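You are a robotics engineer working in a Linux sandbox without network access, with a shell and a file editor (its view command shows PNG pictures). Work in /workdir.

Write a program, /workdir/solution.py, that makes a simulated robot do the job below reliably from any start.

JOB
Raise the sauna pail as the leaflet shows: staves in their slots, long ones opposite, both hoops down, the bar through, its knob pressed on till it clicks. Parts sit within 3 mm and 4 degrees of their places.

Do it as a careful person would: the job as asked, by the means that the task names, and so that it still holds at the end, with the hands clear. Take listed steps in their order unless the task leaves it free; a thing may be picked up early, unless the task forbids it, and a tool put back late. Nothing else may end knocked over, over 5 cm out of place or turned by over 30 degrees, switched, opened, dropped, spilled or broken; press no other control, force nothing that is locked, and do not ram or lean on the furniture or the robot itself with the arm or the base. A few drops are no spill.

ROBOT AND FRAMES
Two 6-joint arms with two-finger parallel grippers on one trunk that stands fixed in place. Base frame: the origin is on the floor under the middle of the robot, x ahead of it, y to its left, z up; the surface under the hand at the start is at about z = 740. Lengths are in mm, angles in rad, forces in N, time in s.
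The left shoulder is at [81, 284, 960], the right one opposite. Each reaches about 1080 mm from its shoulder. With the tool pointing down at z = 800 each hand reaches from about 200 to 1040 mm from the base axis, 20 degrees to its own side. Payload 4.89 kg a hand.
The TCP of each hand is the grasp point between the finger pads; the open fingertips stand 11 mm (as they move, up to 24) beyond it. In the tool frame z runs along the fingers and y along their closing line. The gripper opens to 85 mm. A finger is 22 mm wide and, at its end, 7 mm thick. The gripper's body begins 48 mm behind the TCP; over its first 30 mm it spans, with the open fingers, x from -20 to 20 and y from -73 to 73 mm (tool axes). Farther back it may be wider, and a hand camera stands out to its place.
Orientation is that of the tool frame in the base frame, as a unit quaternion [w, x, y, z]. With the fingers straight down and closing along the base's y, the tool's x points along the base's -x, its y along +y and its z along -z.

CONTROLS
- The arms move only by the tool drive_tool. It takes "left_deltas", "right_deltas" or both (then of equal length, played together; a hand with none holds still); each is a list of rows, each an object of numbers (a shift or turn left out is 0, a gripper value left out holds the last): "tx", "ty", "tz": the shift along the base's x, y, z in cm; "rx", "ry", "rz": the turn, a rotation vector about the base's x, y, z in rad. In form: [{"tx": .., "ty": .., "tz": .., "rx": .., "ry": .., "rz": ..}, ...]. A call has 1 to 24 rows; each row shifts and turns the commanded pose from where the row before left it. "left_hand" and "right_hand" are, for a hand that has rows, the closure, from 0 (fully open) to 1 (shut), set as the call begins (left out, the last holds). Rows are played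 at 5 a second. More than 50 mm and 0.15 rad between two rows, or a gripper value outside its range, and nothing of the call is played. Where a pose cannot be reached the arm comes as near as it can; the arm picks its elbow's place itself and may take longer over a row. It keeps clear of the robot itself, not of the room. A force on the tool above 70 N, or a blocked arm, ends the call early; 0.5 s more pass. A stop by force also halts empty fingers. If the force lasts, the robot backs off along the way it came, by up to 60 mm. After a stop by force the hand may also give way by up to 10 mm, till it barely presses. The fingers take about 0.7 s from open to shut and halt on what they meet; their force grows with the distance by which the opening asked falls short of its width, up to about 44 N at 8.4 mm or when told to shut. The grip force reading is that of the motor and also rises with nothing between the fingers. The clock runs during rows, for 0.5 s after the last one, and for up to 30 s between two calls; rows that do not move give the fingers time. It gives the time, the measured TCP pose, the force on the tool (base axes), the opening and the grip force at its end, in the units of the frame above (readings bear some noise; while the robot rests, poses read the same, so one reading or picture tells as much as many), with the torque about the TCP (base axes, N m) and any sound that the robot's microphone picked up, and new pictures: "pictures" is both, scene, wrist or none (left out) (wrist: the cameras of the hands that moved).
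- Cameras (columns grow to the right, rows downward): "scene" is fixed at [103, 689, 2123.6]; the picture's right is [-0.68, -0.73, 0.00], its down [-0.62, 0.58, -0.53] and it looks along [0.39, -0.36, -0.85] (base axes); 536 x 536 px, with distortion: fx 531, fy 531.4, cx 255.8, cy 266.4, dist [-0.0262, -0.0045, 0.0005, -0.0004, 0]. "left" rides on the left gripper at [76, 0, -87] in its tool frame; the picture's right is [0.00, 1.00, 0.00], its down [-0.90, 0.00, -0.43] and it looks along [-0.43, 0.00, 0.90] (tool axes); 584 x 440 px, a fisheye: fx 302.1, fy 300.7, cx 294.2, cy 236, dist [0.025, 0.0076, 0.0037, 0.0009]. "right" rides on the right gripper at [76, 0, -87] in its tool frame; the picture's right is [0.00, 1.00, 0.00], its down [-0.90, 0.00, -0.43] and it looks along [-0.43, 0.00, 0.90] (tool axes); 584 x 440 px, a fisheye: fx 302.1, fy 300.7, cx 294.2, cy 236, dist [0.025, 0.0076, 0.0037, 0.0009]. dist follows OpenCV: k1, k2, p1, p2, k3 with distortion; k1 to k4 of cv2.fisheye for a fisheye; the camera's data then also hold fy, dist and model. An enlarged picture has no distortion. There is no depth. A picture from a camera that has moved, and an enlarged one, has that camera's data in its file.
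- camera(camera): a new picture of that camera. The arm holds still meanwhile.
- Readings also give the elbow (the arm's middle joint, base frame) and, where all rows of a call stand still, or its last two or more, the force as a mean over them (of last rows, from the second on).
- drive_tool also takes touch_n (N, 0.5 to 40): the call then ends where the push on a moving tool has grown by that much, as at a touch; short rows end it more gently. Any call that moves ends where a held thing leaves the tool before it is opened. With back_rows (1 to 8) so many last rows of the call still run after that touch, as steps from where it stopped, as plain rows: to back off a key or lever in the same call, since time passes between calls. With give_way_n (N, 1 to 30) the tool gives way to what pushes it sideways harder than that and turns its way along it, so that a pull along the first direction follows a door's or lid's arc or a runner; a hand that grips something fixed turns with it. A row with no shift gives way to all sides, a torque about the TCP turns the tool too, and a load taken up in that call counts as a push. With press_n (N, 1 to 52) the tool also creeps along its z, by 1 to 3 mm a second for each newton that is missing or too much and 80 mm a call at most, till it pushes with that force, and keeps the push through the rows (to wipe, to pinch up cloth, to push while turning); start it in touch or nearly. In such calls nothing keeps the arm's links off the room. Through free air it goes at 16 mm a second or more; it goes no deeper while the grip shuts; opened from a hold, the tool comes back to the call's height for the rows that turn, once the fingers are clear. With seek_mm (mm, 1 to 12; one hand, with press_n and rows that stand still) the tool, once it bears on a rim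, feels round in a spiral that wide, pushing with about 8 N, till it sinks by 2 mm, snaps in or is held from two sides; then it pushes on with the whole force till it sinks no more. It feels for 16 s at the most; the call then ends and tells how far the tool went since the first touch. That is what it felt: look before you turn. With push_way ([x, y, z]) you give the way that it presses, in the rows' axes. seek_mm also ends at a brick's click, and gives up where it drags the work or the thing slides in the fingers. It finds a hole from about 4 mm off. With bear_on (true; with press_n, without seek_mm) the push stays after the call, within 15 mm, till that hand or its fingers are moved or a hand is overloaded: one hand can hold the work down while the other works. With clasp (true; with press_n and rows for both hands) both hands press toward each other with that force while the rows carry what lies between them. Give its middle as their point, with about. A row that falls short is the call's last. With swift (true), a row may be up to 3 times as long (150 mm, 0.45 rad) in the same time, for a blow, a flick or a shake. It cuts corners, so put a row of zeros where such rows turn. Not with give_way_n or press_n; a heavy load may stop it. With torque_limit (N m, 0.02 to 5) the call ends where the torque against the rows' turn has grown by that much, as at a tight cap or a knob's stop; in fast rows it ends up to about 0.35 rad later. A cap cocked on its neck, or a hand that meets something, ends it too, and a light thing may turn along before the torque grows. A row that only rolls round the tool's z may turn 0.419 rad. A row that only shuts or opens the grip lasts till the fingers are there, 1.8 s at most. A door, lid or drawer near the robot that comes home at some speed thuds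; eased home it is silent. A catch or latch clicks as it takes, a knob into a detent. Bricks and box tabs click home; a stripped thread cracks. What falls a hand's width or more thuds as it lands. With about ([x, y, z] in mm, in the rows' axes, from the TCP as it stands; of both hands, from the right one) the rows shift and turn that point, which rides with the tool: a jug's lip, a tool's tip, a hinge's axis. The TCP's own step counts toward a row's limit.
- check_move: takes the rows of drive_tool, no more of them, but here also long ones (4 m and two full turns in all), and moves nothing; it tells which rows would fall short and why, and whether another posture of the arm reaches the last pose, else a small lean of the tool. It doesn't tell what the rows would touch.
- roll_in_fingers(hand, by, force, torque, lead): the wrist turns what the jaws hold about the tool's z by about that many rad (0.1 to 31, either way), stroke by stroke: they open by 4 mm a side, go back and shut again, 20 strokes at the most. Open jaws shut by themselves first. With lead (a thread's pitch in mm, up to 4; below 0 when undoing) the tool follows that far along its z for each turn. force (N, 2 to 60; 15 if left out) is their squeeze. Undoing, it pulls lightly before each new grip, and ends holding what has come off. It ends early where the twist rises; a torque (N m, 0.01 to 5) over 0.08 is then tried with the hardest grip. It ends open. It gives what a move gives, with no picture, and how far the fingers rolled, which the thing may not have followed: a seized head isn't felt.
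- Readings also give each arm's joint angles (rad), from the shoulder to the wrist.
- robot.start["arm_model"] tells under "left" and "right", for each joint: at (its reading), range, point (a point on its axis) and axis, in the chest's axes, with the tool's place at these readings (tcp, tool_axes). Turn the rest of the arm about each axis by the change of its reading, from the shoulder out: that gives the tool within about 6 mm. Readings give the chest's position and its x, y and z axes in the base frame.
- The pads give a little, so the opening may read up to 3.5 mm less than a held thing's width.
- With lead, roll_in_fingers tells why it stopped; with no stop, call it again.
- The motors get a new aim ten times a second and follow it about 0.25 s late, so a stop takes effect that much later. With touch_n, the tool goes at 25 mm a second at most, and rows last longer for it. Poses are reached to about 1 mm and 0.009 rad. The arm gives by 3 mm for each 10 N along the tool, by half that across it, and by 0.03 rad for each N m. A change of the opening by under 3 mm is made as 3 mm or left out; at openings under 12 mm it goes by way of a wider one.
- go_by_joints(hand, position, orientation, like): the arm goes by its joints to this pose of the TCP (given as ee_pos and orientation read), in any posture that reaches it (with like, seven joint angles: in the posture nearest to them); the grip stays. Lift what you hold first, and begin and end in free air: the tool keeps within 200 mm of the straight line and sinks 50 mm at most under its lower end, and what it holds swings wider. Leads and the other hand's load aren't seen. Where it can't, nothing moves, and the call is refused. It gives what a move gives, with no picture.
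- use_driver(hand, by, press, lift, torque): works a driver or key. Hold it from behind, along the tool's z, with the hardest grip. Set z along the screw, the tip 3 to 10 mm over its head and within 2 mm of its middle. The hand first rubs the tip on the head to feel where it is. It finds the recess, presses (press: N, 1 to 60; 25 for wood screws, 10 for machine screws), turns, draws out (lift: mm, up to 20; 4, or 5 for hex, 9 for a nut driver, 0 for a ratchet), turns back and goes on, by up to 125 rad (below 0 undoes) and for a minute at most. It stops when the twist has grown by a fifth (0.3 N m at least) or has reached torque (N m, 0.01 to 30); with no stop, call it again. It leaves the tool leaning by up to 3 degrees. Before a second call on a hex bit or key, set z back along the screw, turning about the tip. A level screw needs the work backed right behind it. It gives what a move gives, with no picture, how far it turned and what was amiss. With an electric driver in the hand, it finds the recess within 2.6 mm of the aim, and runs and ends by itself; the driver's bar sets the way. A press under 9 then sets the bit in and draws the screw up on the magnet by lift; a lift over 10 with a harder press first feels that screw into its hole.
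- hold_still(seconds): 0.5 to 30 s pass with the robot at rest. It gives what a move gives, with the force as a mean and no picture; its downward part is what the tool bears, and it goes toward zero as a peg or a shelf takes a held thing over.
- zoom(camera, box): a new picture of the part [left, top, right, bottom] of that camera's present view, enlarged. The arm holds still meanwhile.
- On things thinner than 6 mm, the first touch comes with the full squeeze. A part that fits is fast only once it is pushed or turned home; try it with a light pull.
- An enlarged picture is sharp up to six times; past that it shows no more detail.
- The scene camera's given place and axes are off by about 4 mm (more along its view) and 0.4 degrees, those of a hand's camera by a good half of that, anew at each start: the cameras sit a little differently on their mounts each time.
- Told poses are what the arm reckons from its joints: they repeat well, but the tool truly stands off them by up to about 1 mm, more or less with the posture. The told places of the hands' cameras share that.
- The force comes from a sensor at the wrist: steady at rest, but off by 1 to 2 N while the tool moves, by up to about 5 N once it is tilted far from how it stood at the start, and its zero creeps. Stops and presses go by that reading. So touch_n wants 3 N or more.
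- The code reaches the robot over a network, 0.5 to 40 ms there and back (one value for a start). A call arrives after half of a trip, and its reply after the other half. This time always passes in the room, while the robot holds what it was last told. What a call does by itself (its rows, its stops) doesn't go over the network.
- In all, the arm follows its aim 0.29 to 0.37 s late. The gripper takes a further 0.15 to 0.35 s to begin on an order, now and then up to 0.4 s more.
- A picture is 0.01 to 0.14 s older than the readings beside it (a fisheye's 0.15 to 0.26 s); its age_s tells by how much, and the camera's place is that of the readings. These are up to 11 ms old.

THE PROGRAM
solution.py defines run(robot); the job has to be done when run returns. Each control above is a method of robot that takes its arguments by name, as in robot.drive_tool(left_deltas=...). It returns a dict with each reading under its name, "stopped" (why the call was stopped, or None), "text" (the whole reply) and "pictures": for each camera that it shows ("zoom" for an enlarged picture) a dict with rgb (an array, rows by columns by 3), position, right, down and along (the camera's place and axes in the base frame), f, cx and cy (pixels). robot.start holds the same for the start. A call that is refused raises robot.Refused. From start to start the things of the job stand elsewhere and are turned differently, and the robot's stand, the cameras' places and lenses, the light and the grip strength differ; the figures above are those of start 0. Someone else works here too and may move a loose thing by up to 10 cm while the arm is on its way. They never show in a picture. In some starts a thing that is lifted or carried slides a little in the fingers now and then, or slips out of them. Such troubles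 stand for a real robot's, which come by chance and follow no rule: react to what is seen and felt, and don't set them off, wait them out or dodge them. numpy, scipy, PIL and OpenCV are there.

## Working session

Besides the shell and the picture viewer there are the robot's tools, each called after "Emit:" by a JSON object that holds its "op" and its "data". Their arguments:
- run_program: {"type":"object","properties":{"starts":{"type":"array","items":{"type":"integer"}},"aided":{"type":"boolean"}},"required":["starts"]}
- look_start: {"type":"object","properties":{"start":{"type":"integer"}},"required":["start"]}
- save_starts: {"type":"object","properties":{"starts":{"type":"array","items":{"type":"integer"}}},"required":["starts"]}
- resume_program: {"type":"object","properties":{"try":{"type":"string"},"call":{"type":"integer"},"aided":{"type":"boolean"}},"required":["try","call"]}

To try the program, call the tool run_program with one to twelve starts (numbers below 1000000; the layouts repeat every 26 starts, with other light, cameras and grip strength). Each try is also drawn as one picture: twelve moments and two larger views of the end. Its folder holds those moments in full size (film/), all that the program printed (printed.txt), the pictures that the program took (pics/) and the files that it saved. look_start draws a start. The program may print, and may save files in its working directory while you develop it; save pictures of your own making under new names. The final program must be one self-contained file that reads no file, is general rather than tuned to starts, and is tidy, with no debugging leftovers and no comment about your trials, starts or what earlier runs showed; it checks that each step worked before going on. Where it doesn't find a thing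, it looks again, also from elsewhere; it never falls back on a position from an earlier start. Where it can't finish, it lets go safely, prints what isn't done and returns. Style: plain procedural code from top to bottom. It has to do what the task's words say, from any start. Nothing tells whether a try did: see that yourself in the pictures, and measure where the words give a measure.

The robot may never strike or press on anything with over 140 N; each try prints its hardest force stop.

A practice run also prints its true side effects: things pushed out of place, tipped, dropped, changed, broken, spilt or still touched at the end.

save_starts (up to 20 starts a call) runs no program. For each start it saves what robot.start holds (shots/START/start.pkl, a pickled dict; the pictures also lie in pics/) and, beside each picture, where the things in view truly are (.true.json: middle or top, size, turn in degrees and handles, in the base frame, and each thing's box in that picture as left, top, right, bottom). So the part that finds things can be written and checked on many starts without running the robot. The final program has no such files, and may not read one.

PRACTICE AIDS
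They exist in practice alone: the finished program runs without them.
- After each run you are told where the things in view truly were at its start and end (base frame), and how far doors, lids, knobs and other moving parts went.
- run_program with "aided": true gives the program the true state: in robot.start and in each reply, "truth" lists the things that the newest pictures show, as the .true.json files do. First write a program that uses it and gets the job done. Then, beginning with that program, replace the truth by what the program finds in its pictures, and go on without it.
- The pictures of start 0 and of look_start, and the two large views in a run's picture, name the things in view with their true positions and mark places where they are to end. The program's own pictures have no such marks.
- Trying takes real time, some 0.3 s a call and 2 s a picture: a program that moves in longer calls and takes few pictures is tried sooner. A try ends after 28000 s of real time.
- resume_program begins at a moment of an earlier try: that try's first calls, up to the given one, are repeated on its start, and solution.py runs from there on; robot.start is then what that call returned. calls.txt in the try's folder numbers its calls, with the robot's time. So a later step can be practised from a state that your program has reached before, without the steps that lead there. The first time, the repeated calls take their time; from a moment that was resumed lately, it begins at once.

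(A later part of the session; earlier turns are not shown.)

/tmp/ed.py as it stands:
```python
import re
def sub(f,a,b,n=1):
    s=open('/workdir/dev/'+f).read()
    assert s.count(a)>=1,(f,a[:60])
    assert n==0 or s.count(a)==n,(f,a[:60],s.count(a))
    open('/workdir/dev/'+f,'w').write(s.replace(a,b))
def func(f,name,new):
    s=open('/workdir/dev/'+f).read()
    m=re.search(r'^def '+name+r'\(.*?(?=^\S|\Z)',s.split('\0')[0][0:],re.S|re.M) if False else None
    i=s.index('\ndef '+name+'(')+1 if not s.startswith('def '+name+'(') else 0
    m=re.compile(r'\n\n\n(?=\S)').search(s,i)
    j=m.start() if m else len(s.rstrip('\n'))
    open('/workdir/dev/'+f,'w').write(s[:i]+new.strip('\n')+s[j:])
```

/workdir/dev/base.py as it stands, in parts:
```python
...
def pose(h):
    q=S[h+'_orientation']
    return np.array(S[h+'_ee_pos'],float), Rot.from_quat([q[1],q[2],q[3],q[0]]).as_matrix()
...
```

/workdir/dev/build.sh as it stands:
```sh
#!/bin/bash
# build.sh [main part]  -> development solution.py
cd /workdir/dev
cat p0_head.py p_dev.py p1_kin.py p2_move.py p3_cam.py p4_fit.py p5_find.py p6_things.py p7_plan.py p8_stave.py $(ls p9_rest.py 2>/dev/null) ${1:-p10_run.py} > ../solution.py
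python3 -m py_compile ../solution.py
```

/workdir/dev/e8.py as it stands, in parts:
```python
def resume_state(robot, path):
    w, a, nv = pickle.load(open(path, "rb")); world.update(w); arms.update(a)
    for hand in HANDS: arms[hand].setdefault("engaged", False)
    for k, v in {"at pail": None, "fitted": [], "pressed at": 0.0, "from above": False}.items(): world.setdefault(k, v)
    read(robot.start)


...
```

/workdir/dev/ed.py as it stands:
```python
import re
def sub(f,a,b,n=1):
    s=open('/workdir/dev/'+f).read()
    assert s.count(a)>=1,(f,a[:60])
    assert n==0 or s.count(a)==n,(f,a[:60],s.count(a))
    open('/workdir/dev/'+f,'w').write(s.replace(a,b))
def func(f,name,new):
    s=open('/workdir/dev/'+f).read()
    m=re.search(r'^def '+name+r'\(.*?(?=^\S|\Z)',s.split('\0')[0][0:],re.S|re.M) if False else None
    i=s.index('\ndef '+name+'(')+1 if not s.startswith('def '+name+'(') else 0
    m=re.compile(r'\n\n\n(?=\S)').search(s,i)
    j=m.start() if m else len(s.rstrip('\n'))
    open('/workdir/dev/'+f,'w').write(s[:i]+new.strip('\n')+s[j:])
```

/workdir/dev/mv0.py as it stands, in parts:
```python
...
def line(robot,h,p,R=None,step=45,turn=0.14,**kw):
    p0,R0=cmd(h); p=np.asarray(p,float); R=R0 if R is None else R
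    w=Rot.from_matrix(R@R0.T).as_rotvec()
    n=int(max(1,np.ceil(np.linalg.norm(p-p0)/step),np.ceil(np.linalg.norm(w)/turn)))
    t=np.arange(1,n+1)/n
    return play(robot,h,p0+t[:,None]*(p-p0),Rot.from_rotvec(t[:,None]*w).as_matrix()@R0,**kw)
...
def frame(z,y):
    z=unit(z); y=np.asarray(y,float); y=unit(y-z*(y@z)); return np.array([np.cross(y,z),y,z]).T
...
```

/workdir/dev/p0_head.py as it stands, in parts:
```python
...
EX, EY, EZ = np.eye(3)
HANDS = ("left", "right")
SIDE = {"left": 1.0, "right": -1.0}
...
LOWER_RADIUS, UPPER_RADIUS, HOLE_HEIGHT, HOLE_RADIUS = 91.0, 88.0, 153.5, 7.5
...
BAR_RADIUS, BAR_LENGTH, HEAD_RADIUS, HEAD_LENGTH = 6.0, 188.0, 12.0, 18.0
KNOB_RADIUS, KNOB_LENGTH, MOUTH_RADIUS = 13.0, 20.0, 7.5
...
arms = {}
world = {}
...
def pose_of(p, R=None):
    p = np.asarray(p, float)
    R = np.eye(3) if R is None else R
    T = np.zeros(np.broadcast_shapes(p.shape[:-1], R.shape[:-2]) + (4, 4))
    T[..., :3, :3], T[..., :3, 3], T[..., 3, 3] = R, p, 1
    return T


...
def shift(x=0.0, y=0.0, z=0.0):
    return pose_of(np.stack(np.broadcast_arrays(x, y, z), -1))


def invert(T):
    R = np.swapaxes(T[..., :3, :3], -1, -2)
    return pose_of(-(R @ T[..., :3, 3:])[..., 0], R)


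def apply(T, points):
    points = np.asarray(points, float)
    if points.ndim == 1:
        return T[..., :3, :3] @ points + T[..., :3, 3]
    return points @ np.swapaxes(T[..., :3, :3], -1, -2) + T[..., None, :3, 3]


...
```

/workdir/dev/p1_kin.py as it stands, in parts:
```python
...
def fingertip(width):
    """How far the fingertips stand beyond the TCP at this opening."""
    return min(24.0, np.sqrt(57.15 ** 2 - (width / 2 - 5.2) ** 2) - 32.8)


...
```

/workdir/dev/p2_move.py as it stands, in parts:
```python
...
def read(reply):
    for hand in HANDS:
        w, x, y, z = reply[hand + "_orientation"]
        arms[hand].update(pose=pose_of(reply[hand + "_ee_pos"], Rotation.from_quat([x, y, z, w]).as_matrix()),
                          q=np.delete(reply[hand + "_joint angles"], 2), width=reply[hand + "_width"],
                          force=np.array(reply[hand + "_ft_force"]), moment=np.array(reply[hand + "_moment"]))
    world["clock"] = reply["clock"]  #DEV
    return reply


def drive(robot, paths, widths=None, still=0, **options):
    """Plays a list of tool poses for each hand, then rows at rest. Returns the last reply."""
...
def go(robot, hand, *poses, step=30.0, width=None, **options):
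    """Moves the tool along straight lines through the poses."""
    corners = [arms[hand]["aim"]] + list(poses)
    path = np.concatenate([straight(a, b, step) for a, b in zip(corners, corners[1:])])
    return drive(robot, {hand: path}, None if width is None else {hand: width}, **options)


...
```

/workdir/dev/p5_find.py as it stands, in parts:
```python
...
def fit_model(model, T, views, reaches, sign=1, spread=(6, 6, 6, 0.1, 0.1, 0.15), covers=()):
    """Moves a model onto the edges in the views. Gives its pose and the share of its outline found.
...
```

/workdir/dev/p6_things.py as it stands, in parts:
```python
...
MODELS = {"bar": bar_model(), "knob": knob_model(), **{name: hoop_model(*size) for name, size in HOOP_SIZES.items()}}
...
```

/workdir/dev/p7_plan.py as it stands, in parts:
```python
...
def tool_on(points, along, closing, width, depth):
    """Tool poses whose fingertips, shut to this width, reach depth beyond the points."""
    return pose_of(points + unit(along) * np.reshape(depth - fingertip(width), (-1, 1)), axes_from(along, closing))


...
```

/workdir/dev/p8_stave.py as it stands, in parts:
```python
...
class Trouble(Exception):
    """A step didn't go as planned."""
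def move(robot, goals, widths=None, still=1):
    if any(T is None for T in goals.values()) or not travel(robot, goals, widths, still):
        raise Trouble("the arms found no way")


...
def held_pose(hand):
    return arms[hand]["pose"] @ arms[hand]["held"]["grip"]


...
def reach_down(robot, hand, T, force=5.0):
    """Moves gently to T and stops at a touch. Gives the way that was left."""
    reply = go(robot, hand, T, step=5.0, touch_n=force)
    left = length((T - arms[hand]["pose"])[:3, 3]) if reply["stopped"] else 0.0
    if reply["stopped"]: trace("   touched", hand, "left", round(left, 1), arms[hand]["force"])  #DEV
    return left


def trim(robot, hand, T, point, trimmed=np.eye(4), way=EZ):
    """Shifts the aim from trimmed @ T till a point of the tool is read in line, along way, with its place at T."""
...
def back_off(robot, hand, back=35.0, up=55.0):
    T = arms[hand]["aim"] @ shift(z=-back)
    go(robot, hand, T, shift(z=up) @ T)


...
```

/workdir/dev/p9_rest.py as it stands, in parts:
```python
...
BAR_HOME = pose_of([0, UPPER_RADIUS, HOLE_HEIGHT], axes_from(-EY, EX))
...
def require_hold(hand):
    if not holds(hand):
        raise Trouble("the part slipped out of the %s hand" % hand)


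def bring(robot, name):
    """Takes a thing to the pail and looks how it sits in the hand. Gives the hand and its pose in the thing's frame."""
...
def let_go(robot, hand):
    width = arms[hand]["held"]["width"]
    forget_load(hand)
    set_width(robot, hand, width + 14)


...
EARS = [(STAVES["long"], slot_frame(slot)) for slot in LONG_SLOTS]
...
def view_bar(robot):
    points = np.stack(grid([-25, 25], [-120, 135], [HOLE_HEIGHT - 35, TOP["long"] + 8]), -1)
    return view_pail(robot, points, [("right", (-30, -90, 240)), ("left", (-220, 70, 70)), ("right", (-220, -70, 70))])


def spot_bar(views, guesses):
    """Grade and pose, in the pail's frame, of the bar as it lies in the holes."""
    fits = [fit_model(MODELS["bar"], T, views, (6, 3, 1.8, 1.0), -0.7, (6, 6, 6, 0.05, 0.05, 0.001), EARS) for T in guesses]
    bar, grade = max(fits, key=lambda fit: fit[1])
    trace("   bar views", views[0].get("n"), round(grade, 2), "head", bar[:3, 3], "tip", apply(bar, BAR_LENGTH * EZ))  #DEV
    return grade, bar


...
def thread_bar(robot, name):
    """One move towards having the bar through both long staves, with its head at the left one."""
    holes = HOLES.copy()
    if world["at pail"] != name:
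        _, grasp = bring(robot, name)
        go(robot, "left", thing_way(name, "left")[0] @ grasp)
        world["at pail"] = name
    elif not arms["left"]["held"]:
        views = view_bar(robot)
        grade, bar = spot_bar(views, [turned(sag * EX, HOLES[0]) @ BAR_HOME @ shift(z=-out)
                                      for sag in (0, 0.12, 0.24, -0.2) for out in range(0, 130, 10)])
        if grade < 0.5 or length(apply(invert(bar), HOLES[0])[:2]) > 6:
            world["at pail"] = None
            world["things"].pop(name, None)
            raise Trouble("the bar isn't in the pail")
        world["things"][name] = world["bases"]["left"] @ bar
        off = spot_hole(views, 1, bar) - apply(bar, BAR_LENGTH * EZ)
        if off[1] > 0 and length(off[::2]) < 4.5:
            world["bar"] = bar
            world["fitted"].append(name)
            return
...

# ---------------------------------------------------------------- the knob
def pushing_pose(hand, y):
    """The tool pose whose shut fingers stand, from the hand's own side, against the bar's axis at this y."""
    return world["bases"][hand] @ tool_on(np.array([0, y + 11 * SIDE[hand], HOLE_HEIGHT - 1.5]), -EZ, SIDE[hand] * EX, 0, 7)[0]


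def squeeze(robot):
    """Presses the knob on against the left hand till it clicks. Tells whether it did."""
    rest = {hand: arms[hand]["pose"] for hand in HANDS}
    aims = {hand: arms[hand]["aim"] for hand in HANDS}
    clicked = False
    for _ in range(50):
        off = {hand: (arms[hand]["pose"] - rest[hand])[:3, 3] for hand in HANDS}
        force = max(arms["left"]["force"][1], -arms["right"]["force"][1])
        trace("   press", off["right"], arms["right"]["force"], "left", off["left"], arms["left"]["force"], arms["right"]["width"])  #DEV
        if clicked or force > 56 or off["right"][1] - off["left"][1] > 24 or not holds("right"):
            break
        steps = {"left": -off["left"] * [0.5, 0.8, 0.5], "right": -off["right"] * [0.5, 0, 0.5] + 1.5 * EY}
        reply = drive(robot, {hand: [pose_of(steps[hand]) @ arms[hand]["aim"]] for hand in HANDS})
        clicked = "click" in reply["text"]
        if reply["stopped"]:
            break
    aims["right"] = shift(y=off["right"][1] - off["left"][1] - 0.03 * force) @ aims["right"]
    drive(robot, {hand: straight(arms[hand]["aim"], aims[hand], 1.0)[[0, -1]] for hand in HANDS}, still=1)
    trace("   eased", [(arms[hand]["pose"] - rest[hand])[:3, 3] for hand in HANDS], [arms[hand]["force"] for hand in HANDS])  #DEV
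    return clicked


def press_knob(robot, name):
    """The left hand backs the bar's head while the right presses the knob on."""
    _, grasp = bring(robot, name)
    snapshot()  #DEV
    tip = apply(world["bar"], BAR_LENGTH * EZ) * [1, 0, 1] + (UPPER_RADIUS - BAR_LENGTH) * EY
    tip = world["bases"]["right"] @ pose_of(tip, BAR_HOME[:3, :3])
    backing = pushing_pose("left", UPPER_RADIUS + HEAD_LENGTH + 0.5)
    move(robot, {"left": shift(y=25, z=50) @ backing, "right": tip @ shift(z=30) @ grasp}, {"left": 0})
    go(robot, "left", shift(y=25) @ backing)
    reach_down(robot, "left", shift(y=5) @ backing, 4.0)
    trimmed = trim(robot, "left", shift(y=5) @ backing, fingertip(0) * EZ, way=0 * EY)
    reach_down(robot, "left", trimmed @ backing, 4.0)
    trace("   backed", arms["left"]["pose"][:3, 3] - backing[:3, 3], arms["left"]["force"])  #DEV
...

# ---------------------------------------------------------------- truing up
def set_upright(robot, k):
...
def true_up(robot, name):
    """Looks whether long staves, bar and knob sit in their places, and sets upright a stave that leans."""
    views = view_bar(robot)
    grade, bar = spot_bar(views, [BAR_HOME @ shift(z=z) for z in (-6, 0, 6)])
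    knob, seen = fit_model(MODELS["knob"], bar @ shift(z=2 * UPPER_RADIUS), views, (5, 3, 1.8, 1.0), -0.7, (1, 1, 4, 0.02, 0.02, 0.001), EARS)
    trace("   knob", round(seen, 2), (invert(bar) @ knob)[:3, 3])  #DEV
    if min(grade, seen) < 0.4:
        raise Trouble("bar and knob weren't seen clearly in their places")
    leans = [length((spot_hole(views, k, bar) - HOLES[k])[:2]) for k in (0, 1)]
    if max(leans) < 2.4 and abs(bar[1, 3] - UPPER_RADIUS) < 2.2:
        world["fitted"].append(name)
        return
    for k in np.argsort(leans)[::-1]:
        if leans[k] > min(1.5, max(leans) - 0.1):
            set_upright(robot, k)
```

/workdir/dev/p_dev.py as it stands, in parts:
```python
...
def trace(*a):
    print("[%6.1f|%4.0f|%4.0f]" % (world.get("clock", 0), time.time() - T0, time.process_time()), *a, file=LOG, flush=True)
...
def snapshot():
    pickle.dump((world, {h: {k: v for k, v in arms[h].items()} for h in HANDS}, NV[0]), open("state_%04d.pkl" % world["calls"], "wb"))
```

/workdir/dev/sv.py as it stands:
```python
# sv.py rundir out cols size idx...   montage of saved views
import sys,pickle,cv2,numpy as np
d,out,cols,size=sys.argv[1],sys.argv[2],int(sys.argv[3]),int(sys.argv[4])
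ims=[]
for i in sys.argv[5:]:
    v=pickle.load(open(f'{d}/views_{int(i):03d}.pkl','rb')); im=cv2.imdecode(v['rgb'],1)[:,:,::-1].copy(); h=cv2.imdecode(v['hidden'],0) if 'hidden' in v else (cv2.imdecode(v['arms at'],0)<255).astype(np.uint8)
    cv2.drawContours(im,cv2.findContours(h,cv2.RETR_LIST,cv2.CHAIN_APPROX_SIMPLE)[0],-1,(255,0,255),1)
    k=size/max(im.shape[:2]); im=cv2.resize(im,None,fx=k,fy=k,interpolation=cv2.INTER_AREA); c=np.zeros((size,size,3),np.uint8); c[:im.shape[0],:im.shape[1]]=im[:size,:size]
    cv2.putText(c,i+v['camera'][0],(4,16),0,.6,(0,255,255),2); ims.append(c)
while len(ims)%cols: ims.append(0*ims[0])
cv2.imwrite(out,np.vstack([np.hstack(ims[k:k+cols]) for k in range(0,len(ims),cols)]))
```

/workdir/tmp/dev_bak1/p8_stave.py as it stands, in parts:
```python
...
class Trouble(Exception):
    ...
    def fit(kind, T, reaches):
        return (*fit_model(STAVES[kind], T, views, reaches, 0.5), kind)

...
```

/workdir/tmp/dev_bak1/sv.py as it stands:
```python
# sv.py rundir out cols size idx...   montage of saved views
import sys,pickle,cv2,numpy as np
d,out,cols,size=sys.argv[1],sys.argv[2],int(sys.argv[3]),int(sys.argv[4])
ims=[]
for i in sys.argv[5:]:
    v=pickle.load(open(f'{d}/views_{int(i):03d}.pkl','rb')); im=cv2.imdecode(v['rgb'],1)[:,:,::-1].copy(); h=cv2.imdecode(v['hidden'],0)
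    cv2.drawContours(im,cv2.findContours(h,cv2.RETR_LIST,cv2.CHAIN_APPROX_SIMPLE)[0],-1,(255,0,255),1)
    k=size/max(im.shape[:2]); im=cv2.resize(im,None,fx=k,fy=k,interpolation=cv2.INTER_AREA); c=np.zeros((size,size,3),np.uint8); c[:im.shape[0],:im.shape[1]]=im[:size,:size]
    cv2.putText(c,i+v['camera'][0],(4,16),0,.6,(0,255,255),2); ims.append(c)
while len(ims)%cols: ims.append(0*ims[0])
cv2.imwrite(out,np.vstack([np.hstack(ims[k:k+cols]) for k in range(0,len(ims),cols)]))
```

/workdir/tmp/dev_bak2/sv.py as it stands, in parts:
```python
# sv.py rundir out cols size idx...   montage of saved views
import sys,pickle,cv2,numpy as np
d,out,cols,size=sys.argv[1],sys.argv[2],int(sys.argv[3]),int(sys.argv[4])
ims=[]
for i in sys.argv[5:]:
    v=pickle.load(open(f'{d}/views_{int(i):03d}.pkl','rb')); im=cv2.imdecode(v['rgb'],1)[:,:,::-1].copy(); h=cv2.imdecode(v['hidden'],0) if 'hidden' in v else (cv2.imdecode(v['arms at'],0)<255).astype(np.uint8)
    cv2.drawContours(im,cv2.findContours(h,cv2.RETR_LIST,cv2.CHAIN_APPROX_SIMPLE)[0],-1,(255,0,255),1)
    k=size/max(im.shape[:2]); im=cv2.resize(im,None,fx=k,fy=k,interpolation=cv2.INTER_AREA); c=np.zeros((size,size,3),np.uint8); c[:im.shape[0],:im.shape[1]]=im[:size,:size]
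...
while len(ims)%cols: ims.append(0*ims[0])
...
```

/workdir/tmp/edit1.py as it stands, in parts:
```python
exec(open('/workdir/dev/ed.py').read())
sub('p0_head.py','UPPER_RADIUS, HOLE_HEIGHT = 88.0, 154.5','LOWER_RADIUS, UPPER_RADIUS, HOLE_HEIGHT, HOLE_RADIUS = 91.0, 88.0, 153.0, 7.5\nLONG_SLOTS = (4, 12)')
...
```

```bash
cd /workdir
python3 - <<'E'
exec(open('/workdir/dev/ed.py').read())
sub('p2_move.py','''    world["clock"] = reply["clock"]  #DEV
''','''    world["heard"] += "".join(line for line in reply.get("text", "").splitlines() if line.startswith("heard"))
    world["clock"] = reply["clock"]  #DEV
''')
s=open('/workdir/dev/p9_rest.py').read()
i=s.index('# ---------------------------------------------------------------- the knob'); j=s.index('# ---------------------------------------------------------------- truing up')
s=s[:i]+'''# ---------------------------------------------------------------- the knob
def clicked():
    return "snap" in world["heard"] or "click" in world["heard"]


def spot_knob(views):
    """The bar's pose in the pail's frame, and how far the knob is from home; None if it isn't on the bar."""
    grade, bar = spot_bar(views, [BAR_HOME @ shift(z=z) for z in (-12, -6, 0, 6)])
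    if grade < 0.4:
        raise Trouble("the bar wasn't seen in its place")
    fits = [fit_model(MODELS["knob"], bar @ shift(z=2 * UPPER_RADIUS + out), views, (3, 1.8, 1.0), -0.7,
                      (1, 1, 3, 0.03, 0.03, 0.001), EARS) for out in (0, 4, 8)]
    knob, grade = max(fits, key=lambda fit: fit[1])
    trace("   knob", round(grade, 2), (invert(bar) @ knob)[:3, 3])  #DEV
    return bar, (invert(bar) @ knob)[2, 3] - 2 * UPPER_RADIUS if grade > 0.5 else None


def stand_fingers(robot, hand, y, clear):
    """Stands the shut fingers on the bar's axis, coming from the hand's own side up to this y of the pail's frame."""
    side = SIDE[hand]
    T = world["bases"][hand] @ tool_on(np.array([0, y + 11 * side, HOLE_HEIGHT - 1.5]), -EZ, side * EX, 0, 7)[0]
    move(robot, {hand: shift(y=side * (clear + 12), z=55) @ T}, {hand: 0})
    go(robot, hand, shift(y=side * (clear + 12)) @ T, shift(y=side * clear) @ T)
    trimmed = trim(robot, hand, shift(y=side * clear) @ T, fingertip(0) * EZ, way=0 * EY)
    reach_down(robot, hand, trimmed @ T, 4.0)
    trace("   fingers", hand, arms[hand]["pose"][:3, 3] - T[:3, 3], arms[hand]["force"])  #DEV
    return T


def start_knob(robot, grasp):
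    """Slides the held knob onto the bar's tip as far as it goes lightly, and lets go of it."""
    tip = apply(world["bar"], BAR_LENGTH * EZ) * [1, 0, 1] + (UPPER_RADIUS - BAR_LENGTH) * EY
    tip = world["bases"]["right"] @ pose_of(tip, BAR_HOME[:3, :3])
    move(robot, {"right": tip @ shift(z=35) @ grasp})
    for aside in 2.0 * np.array([(0, 0), (1, 0), (-1, 0), (0, 1), (0, -1)]):
        reach_down(robot, "right", tip @ shift(*aside, 5) @ grasp, 3.0)
        trimmed = trim(robot, "right", tip @ shift(*aside, 5) @ grasp, invert(grasp)[:3, 3], way=EY)
        reach_down(robot, "right", trimmed @ tip @ shift(*aside, -11) @ grasp, 3.5)
        require_hold("right")
        at = (invert(tip) @ held_pose("right"))[:3, 3]
        trace("   started", aside, at, arms["right"]["force"], arms["left"]["force"])  #DEV
        if at[2] < -5.5 or clicked():
            world["at pail"] = "knob"
            world["things"]["knob"] = held_pose("right")
            let_go(robot, "right")
            back_off(robot, "right")
            return
    reach_down(robot, "right", tip @ shift(z=35) @ grasp, 3.0)
    raise Trouble("the knob didn't find the bar's tip")


def squeeze(robot, home):
    """Presses with the right hand, up to a little beyond its pose home, while the left holds its place against it."""
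    rest, aims = ({hand: arms[hand][key] for hand in HANDS} for key in ("pose", "aim"))
    for _ in range(40):
        off = {hand: (arms[hand]["pose"] - rest[hand])[:3, 3] for hand in HANDS}
        force = max(arms["left"]["force"][1], -arms["right"]["force"][1])
        beyond = (arms["right"]["pose"] - home)[1, 3] - off["left"][1]
        trace("   press", round(beyond, 1), off["right"], arms["right"]["force"], "left", off["left"], arms["left"]["force"])  #DEV
        if clicked() or force > 55 or beyond > 3 + 0.15 * force:
            break
        steps = {"left": -off["left"] * [0.5, 0.9, 0.5], "right": -off["right"] * [0.5, 0, 0.5] + 1.6 * EY}
        if drive(robot, {hand: [pose_of(steps[hand]) @ arms[hand]["aim"]] for hand in HANDS})["stopped"]:
            break
    aims["right"] = shift(y=-3) @ aims["right"]
    ways = {hand: [pose_of(t * (aims[hand] - arms[hand]["aim"])[:3, 3]) @ arms[hand]["aim"] for t in np.linspace(0.2, 1, 5)] for hand in HANDS}
    drive(robot, ways)


def press_knob(robot, name):
    """One move towards having the knob home: the left hand backs the bar's head while the right presses."""
    if world["at pail"] == name:
        world["bar"], out = spot_knob(view_bar(robot))
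        if out is None:
            world["at pail"] = None
            world["things"].pop(name, None)
            raise Trouble("the knob isn't on the bar")
        if out < 2.5 and (clicked() or world["presses"] > 1):
            world["fitted"].append(name)
            return
    else:
        _, grasp = bring(robot, name)
        snapshot()  #DEV
    world["heard"] = ""
    try:
        stand_fingers(robot, "left", UPPER_RADIUS + HEAD_LENGTH + 0.5, 16)
        arms["left"]["engaged"] = True
        if arms["right"]["held"]:
            start_knob(robot, grasp)
        if not clicked():
            squeeze(robot, stand_fingers(robot, "right", -UPPER_RADIUS - KNOB_LENGTH, 14))
            world["presses"] += 1
    finally:
        arms["left"]["engaged"] = False
        ways = {hand: [shift(y=SIDE[hand] * y, z=z) @ arms[hand]["aim"] for y, z in ((8, 0), (20, 0), (20, 30), (20, 60))] for hand in HANDS}
        drive(robot, ways)


'''+s[j:]
i=s.index('    views = view_bar(robot)\n    grade, bar = spot_bar(views, [BAR_HOME @ shift(z=z) for z in (-6, 0, 6)])'); j=s.index('    leans = [')
s=s[:i]+'''    views = view_bar(robot)
    bar, out = spot_knob(views)
    if out is None:
        raise Trouble("the knob wasn't seen in its place")
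'''+s[j:]
open('/workdir/dev/p9_rest.py','w').write(s)
sub('e8.py','"from above": False}','"from above": False, "heard": "", "presses": 0}')
E
dev/build.sh e8.py; ls runs/016_start19/state*
```

```text
runs/016_start19/state_0934.pkl
runs/016_start19/state_0951.pkl
runs/016_start19/state_0988.pkl
```

Emit:
{"op": "resume_program", "data": {"try": "016_start19", "call": 951}}

```text
start 19: the program ran to its end; ended at 1421 s after 45 calls; force stops 0; side effects: none; picture: runs/017_start19/film.png
truly, at the start (base frame, mm): long stave middle [932.0, -402.0, 747.0], turned 153.0 degrees; short stave middle [856.0, -104.0, 752.0], turned 180.0 degrees; short stave middle [893.0, -492.0, 760.0], turned 167.0 degrees; short stave middle [874.0, -217.0, 747.0], turned -170.0 degrees; short stave middle [639.0, -530.0, 747.0], turned -69.0 degrees; short stave middle [869.0, -449.0, 747.0], turned -175.0 degrees; short stave middle [806.0, -595.0, 747.0], turned -112.0 degrees; short stave middle [735.0, -237.0, 747.0], turned -72.0 degrees; long stave middle [669.0, 338.0, 747.0], turned -57.0 degrees; short stave middle [615.0, 54.0, 747.0], turned -108.0 degrees; short stave middle [920.0, 390.0, 754.0], turned 20.0 degrees; short stave middle [622.0, 140.0, 764.0], turned -73.0 degrees; short stave middle [804.0, 6.0, 759.0], turned 51.0 degrees; short stave middle [847.0, 371.0, 747.0], turned 122.0 degrees; short stave middle [673.0, 427.0, 747.0], turned -118.0 degrees; short stave middle [702.0, 81.0, 747.0], turned 171.0 degrees
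truly, at the end (base frame, mm): long stave middle [711.0, -184.0, 845.0], turned -90.0 degrees; short stave middle [742.0, -22.0, 810.0], turned 68.0 degrees; short stave middle [678.0, -178.0, 810.0], turned -111.0 degrees; short stave middle [769.0, -41.0, 810.0], turned 45.0 degrees; short stave middle [651.0, -41.0, 810.0], turned 135.0 degrees; short stave middle [627.0, -101.0, 810.0], turned 180.0 degrees; short stave middle [633.0, -69.0, 810.0], turned 157.0 degrees; short stave middle [794.0, -100.0, 810.0], turned 0.0 degrees; long stave middle [710.0, -16.0, 846.0], turned 90.0 degrees; short stave middle [788.0, -68.0, 810.0], turned 22.0 degrees; short stave middle [633.0, -133.0, 810.0], turned -158.0 degrees; short stave middle [743.0, -178.0, 810.0], turned -67.0 degrees; short stave middle [651.0, -160.0, 810.0], turned -134.0 degrees; short stave middle [678.0, -23.0, 810.0], turned 113.0 degrees; short stave middle [788.0, -132.0, 810.0], turned -22.0 degrees; short stave middle [770.0, -160.0, 810.0], turned -45.0 degrees
```

```bash
cd /workdir; grep -v "trim" runs/017_start19/log.txt | cut -c10-200; python3 dev/sv.py runs/017_start19 tmp/a.png 3 520 3 4 5
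```

```text
180|   0] bring knob right 1.1 [ 709.39 -214.05  932.07] [ 0.02  0.71 -0.7 ] [-0.16  0.51  1.65  2.02  0.79 -1.77]
184|   1] held right right views 1 knob 0.88 [ 0.17 -0.37 -0.16] [-1.27 -0.89 -0.  ] w 25.9
202|   1]    fingers left [ 0.4  -0.47 -0.01] [0.1 0.5 0.1]
226|   1]    started [0. 0.] [-0.12 -0.06 -9.16] [-0.7 -1.8 -0.6] [0.4 2.2 0.2]
267|   1]    touched right left 3.5 [ 0.8 -0.8  0.9]
267|   1]    fingers right [-0.04 -1.81 -0.68] [ 0.8 -0.8  0.9]
267|   1]    press -1.8 [0. 0. 0.] [ 0.8 -0.8  0.9] left [0. 0. 0.] [0.3 1.  0. ]
270|   1]    press -1.6 [-0.1  0.6  0.4] [ 0.7 -2.6  0.5] left [0.1 0.4 0. ] [0.1 2.8 0. ]
275|   1]    press -1.6 [-0.4  0.9  0.5] [ 1.  -5.3  0.2] left [0.3 0.7 0.1] [0.3 5.5 0.1]
279|   1]    press -1.6 [0.2 1.7 0.1] [ 0.7 -8.1  1.9] left [0.2 1.5 0.1] [0.1 8.1 0. ]
284|   1]    press -1.3 [0.3 1.9 0.3] [  1.1 -11.7   0. ] left [0.1 1.4 0.1] [ 0.3 11.6  0.4]
288|   1]    press -1.2 [0.4 2.1 0.2] [  1.3 -15.2   2. ] left [0.4 1.5 0.1] [ 0.  14.7  0.3]
293|   1]    press -1.0 [0.4 2.  0.3] [  1.7 -20.    2.4] left [0.5 1.2 0.2] [ 0.  19.7  0.7]
297|   1]    TEXT ['heard: snap'] {}
297|   1]    press -0.0 [0.1 3.  0.6] [  1.3 -22.9   3.1] left [0.1 1.2 0.2] [ 0.  22.4  1.2]
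318|   1]    bar views 3 0.67 head [  0.17  88.64 152.48] tip [  0.83 -99.36 151.72]
318|   1]    knob 0.68 [ -0.77  -0.53 177.71]
328|   2]    bar views 6 0.67 head [  0.47  88.85 152.24] tip [  0.79 -99.15 152.91]
328|   2]    knob 0.71 [  0.65  -0.39 178.4 ]
328|   2]    ear 0 0.75 [ 0.46  1.03 -0.53]
328|   2]    ear 1 0.75 [ 0.21 -0.37  0.23]
```

View /workdir/tmp/a.png

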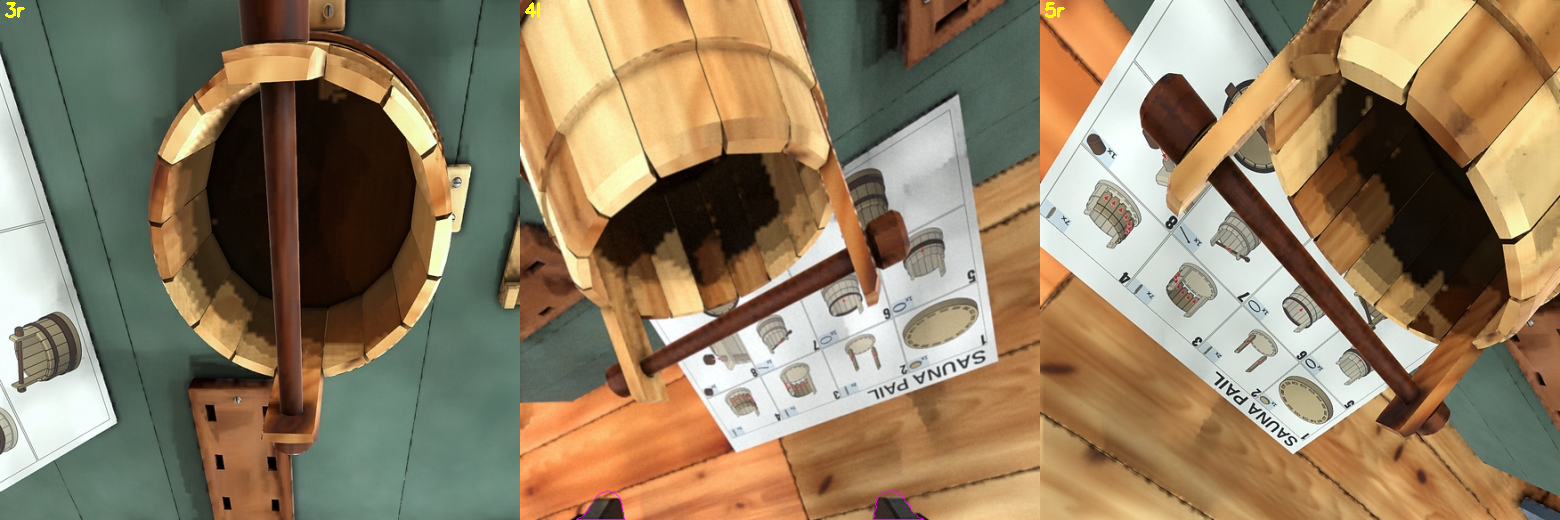

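View /workdir/runs/017_start19/film.png

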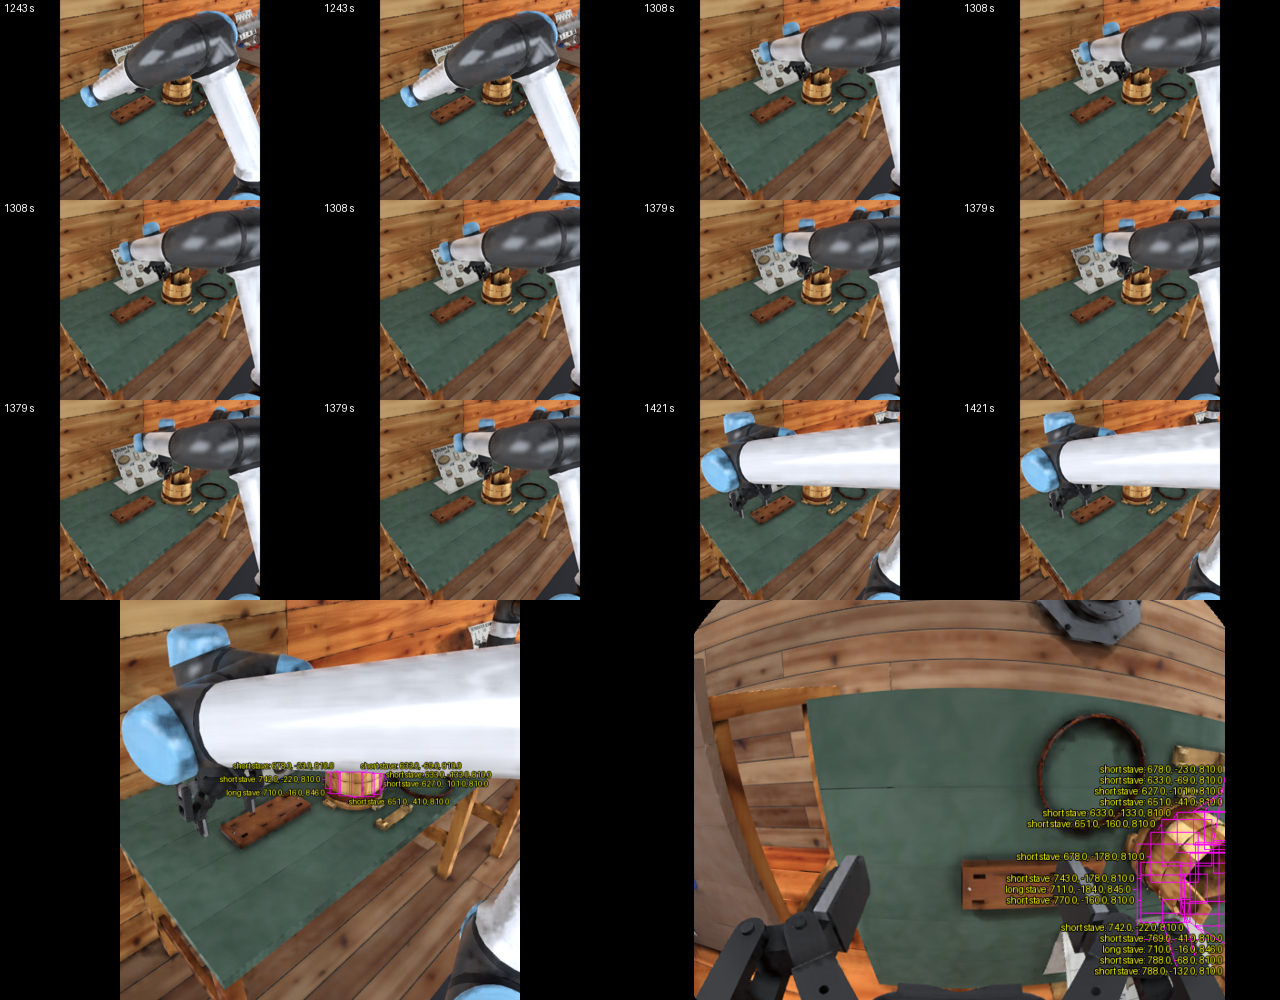

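```bash
cd /workdir; python3 dev/sv.py runs/016_start19 tmp/b.png 5 300 1 6 7 18 19;  python3 dev/sv.py runs/015_start19 tmp/c.png 5 300 11 14 16 17 28; python3 -c "
import cv2,numpy as np
cv2.imwrite('tmp/a.png',np.vstack([cv2.imread('tmp/c.png'),cv2.imread('tmp/b.png')]))"
```

```text
(no output)
```

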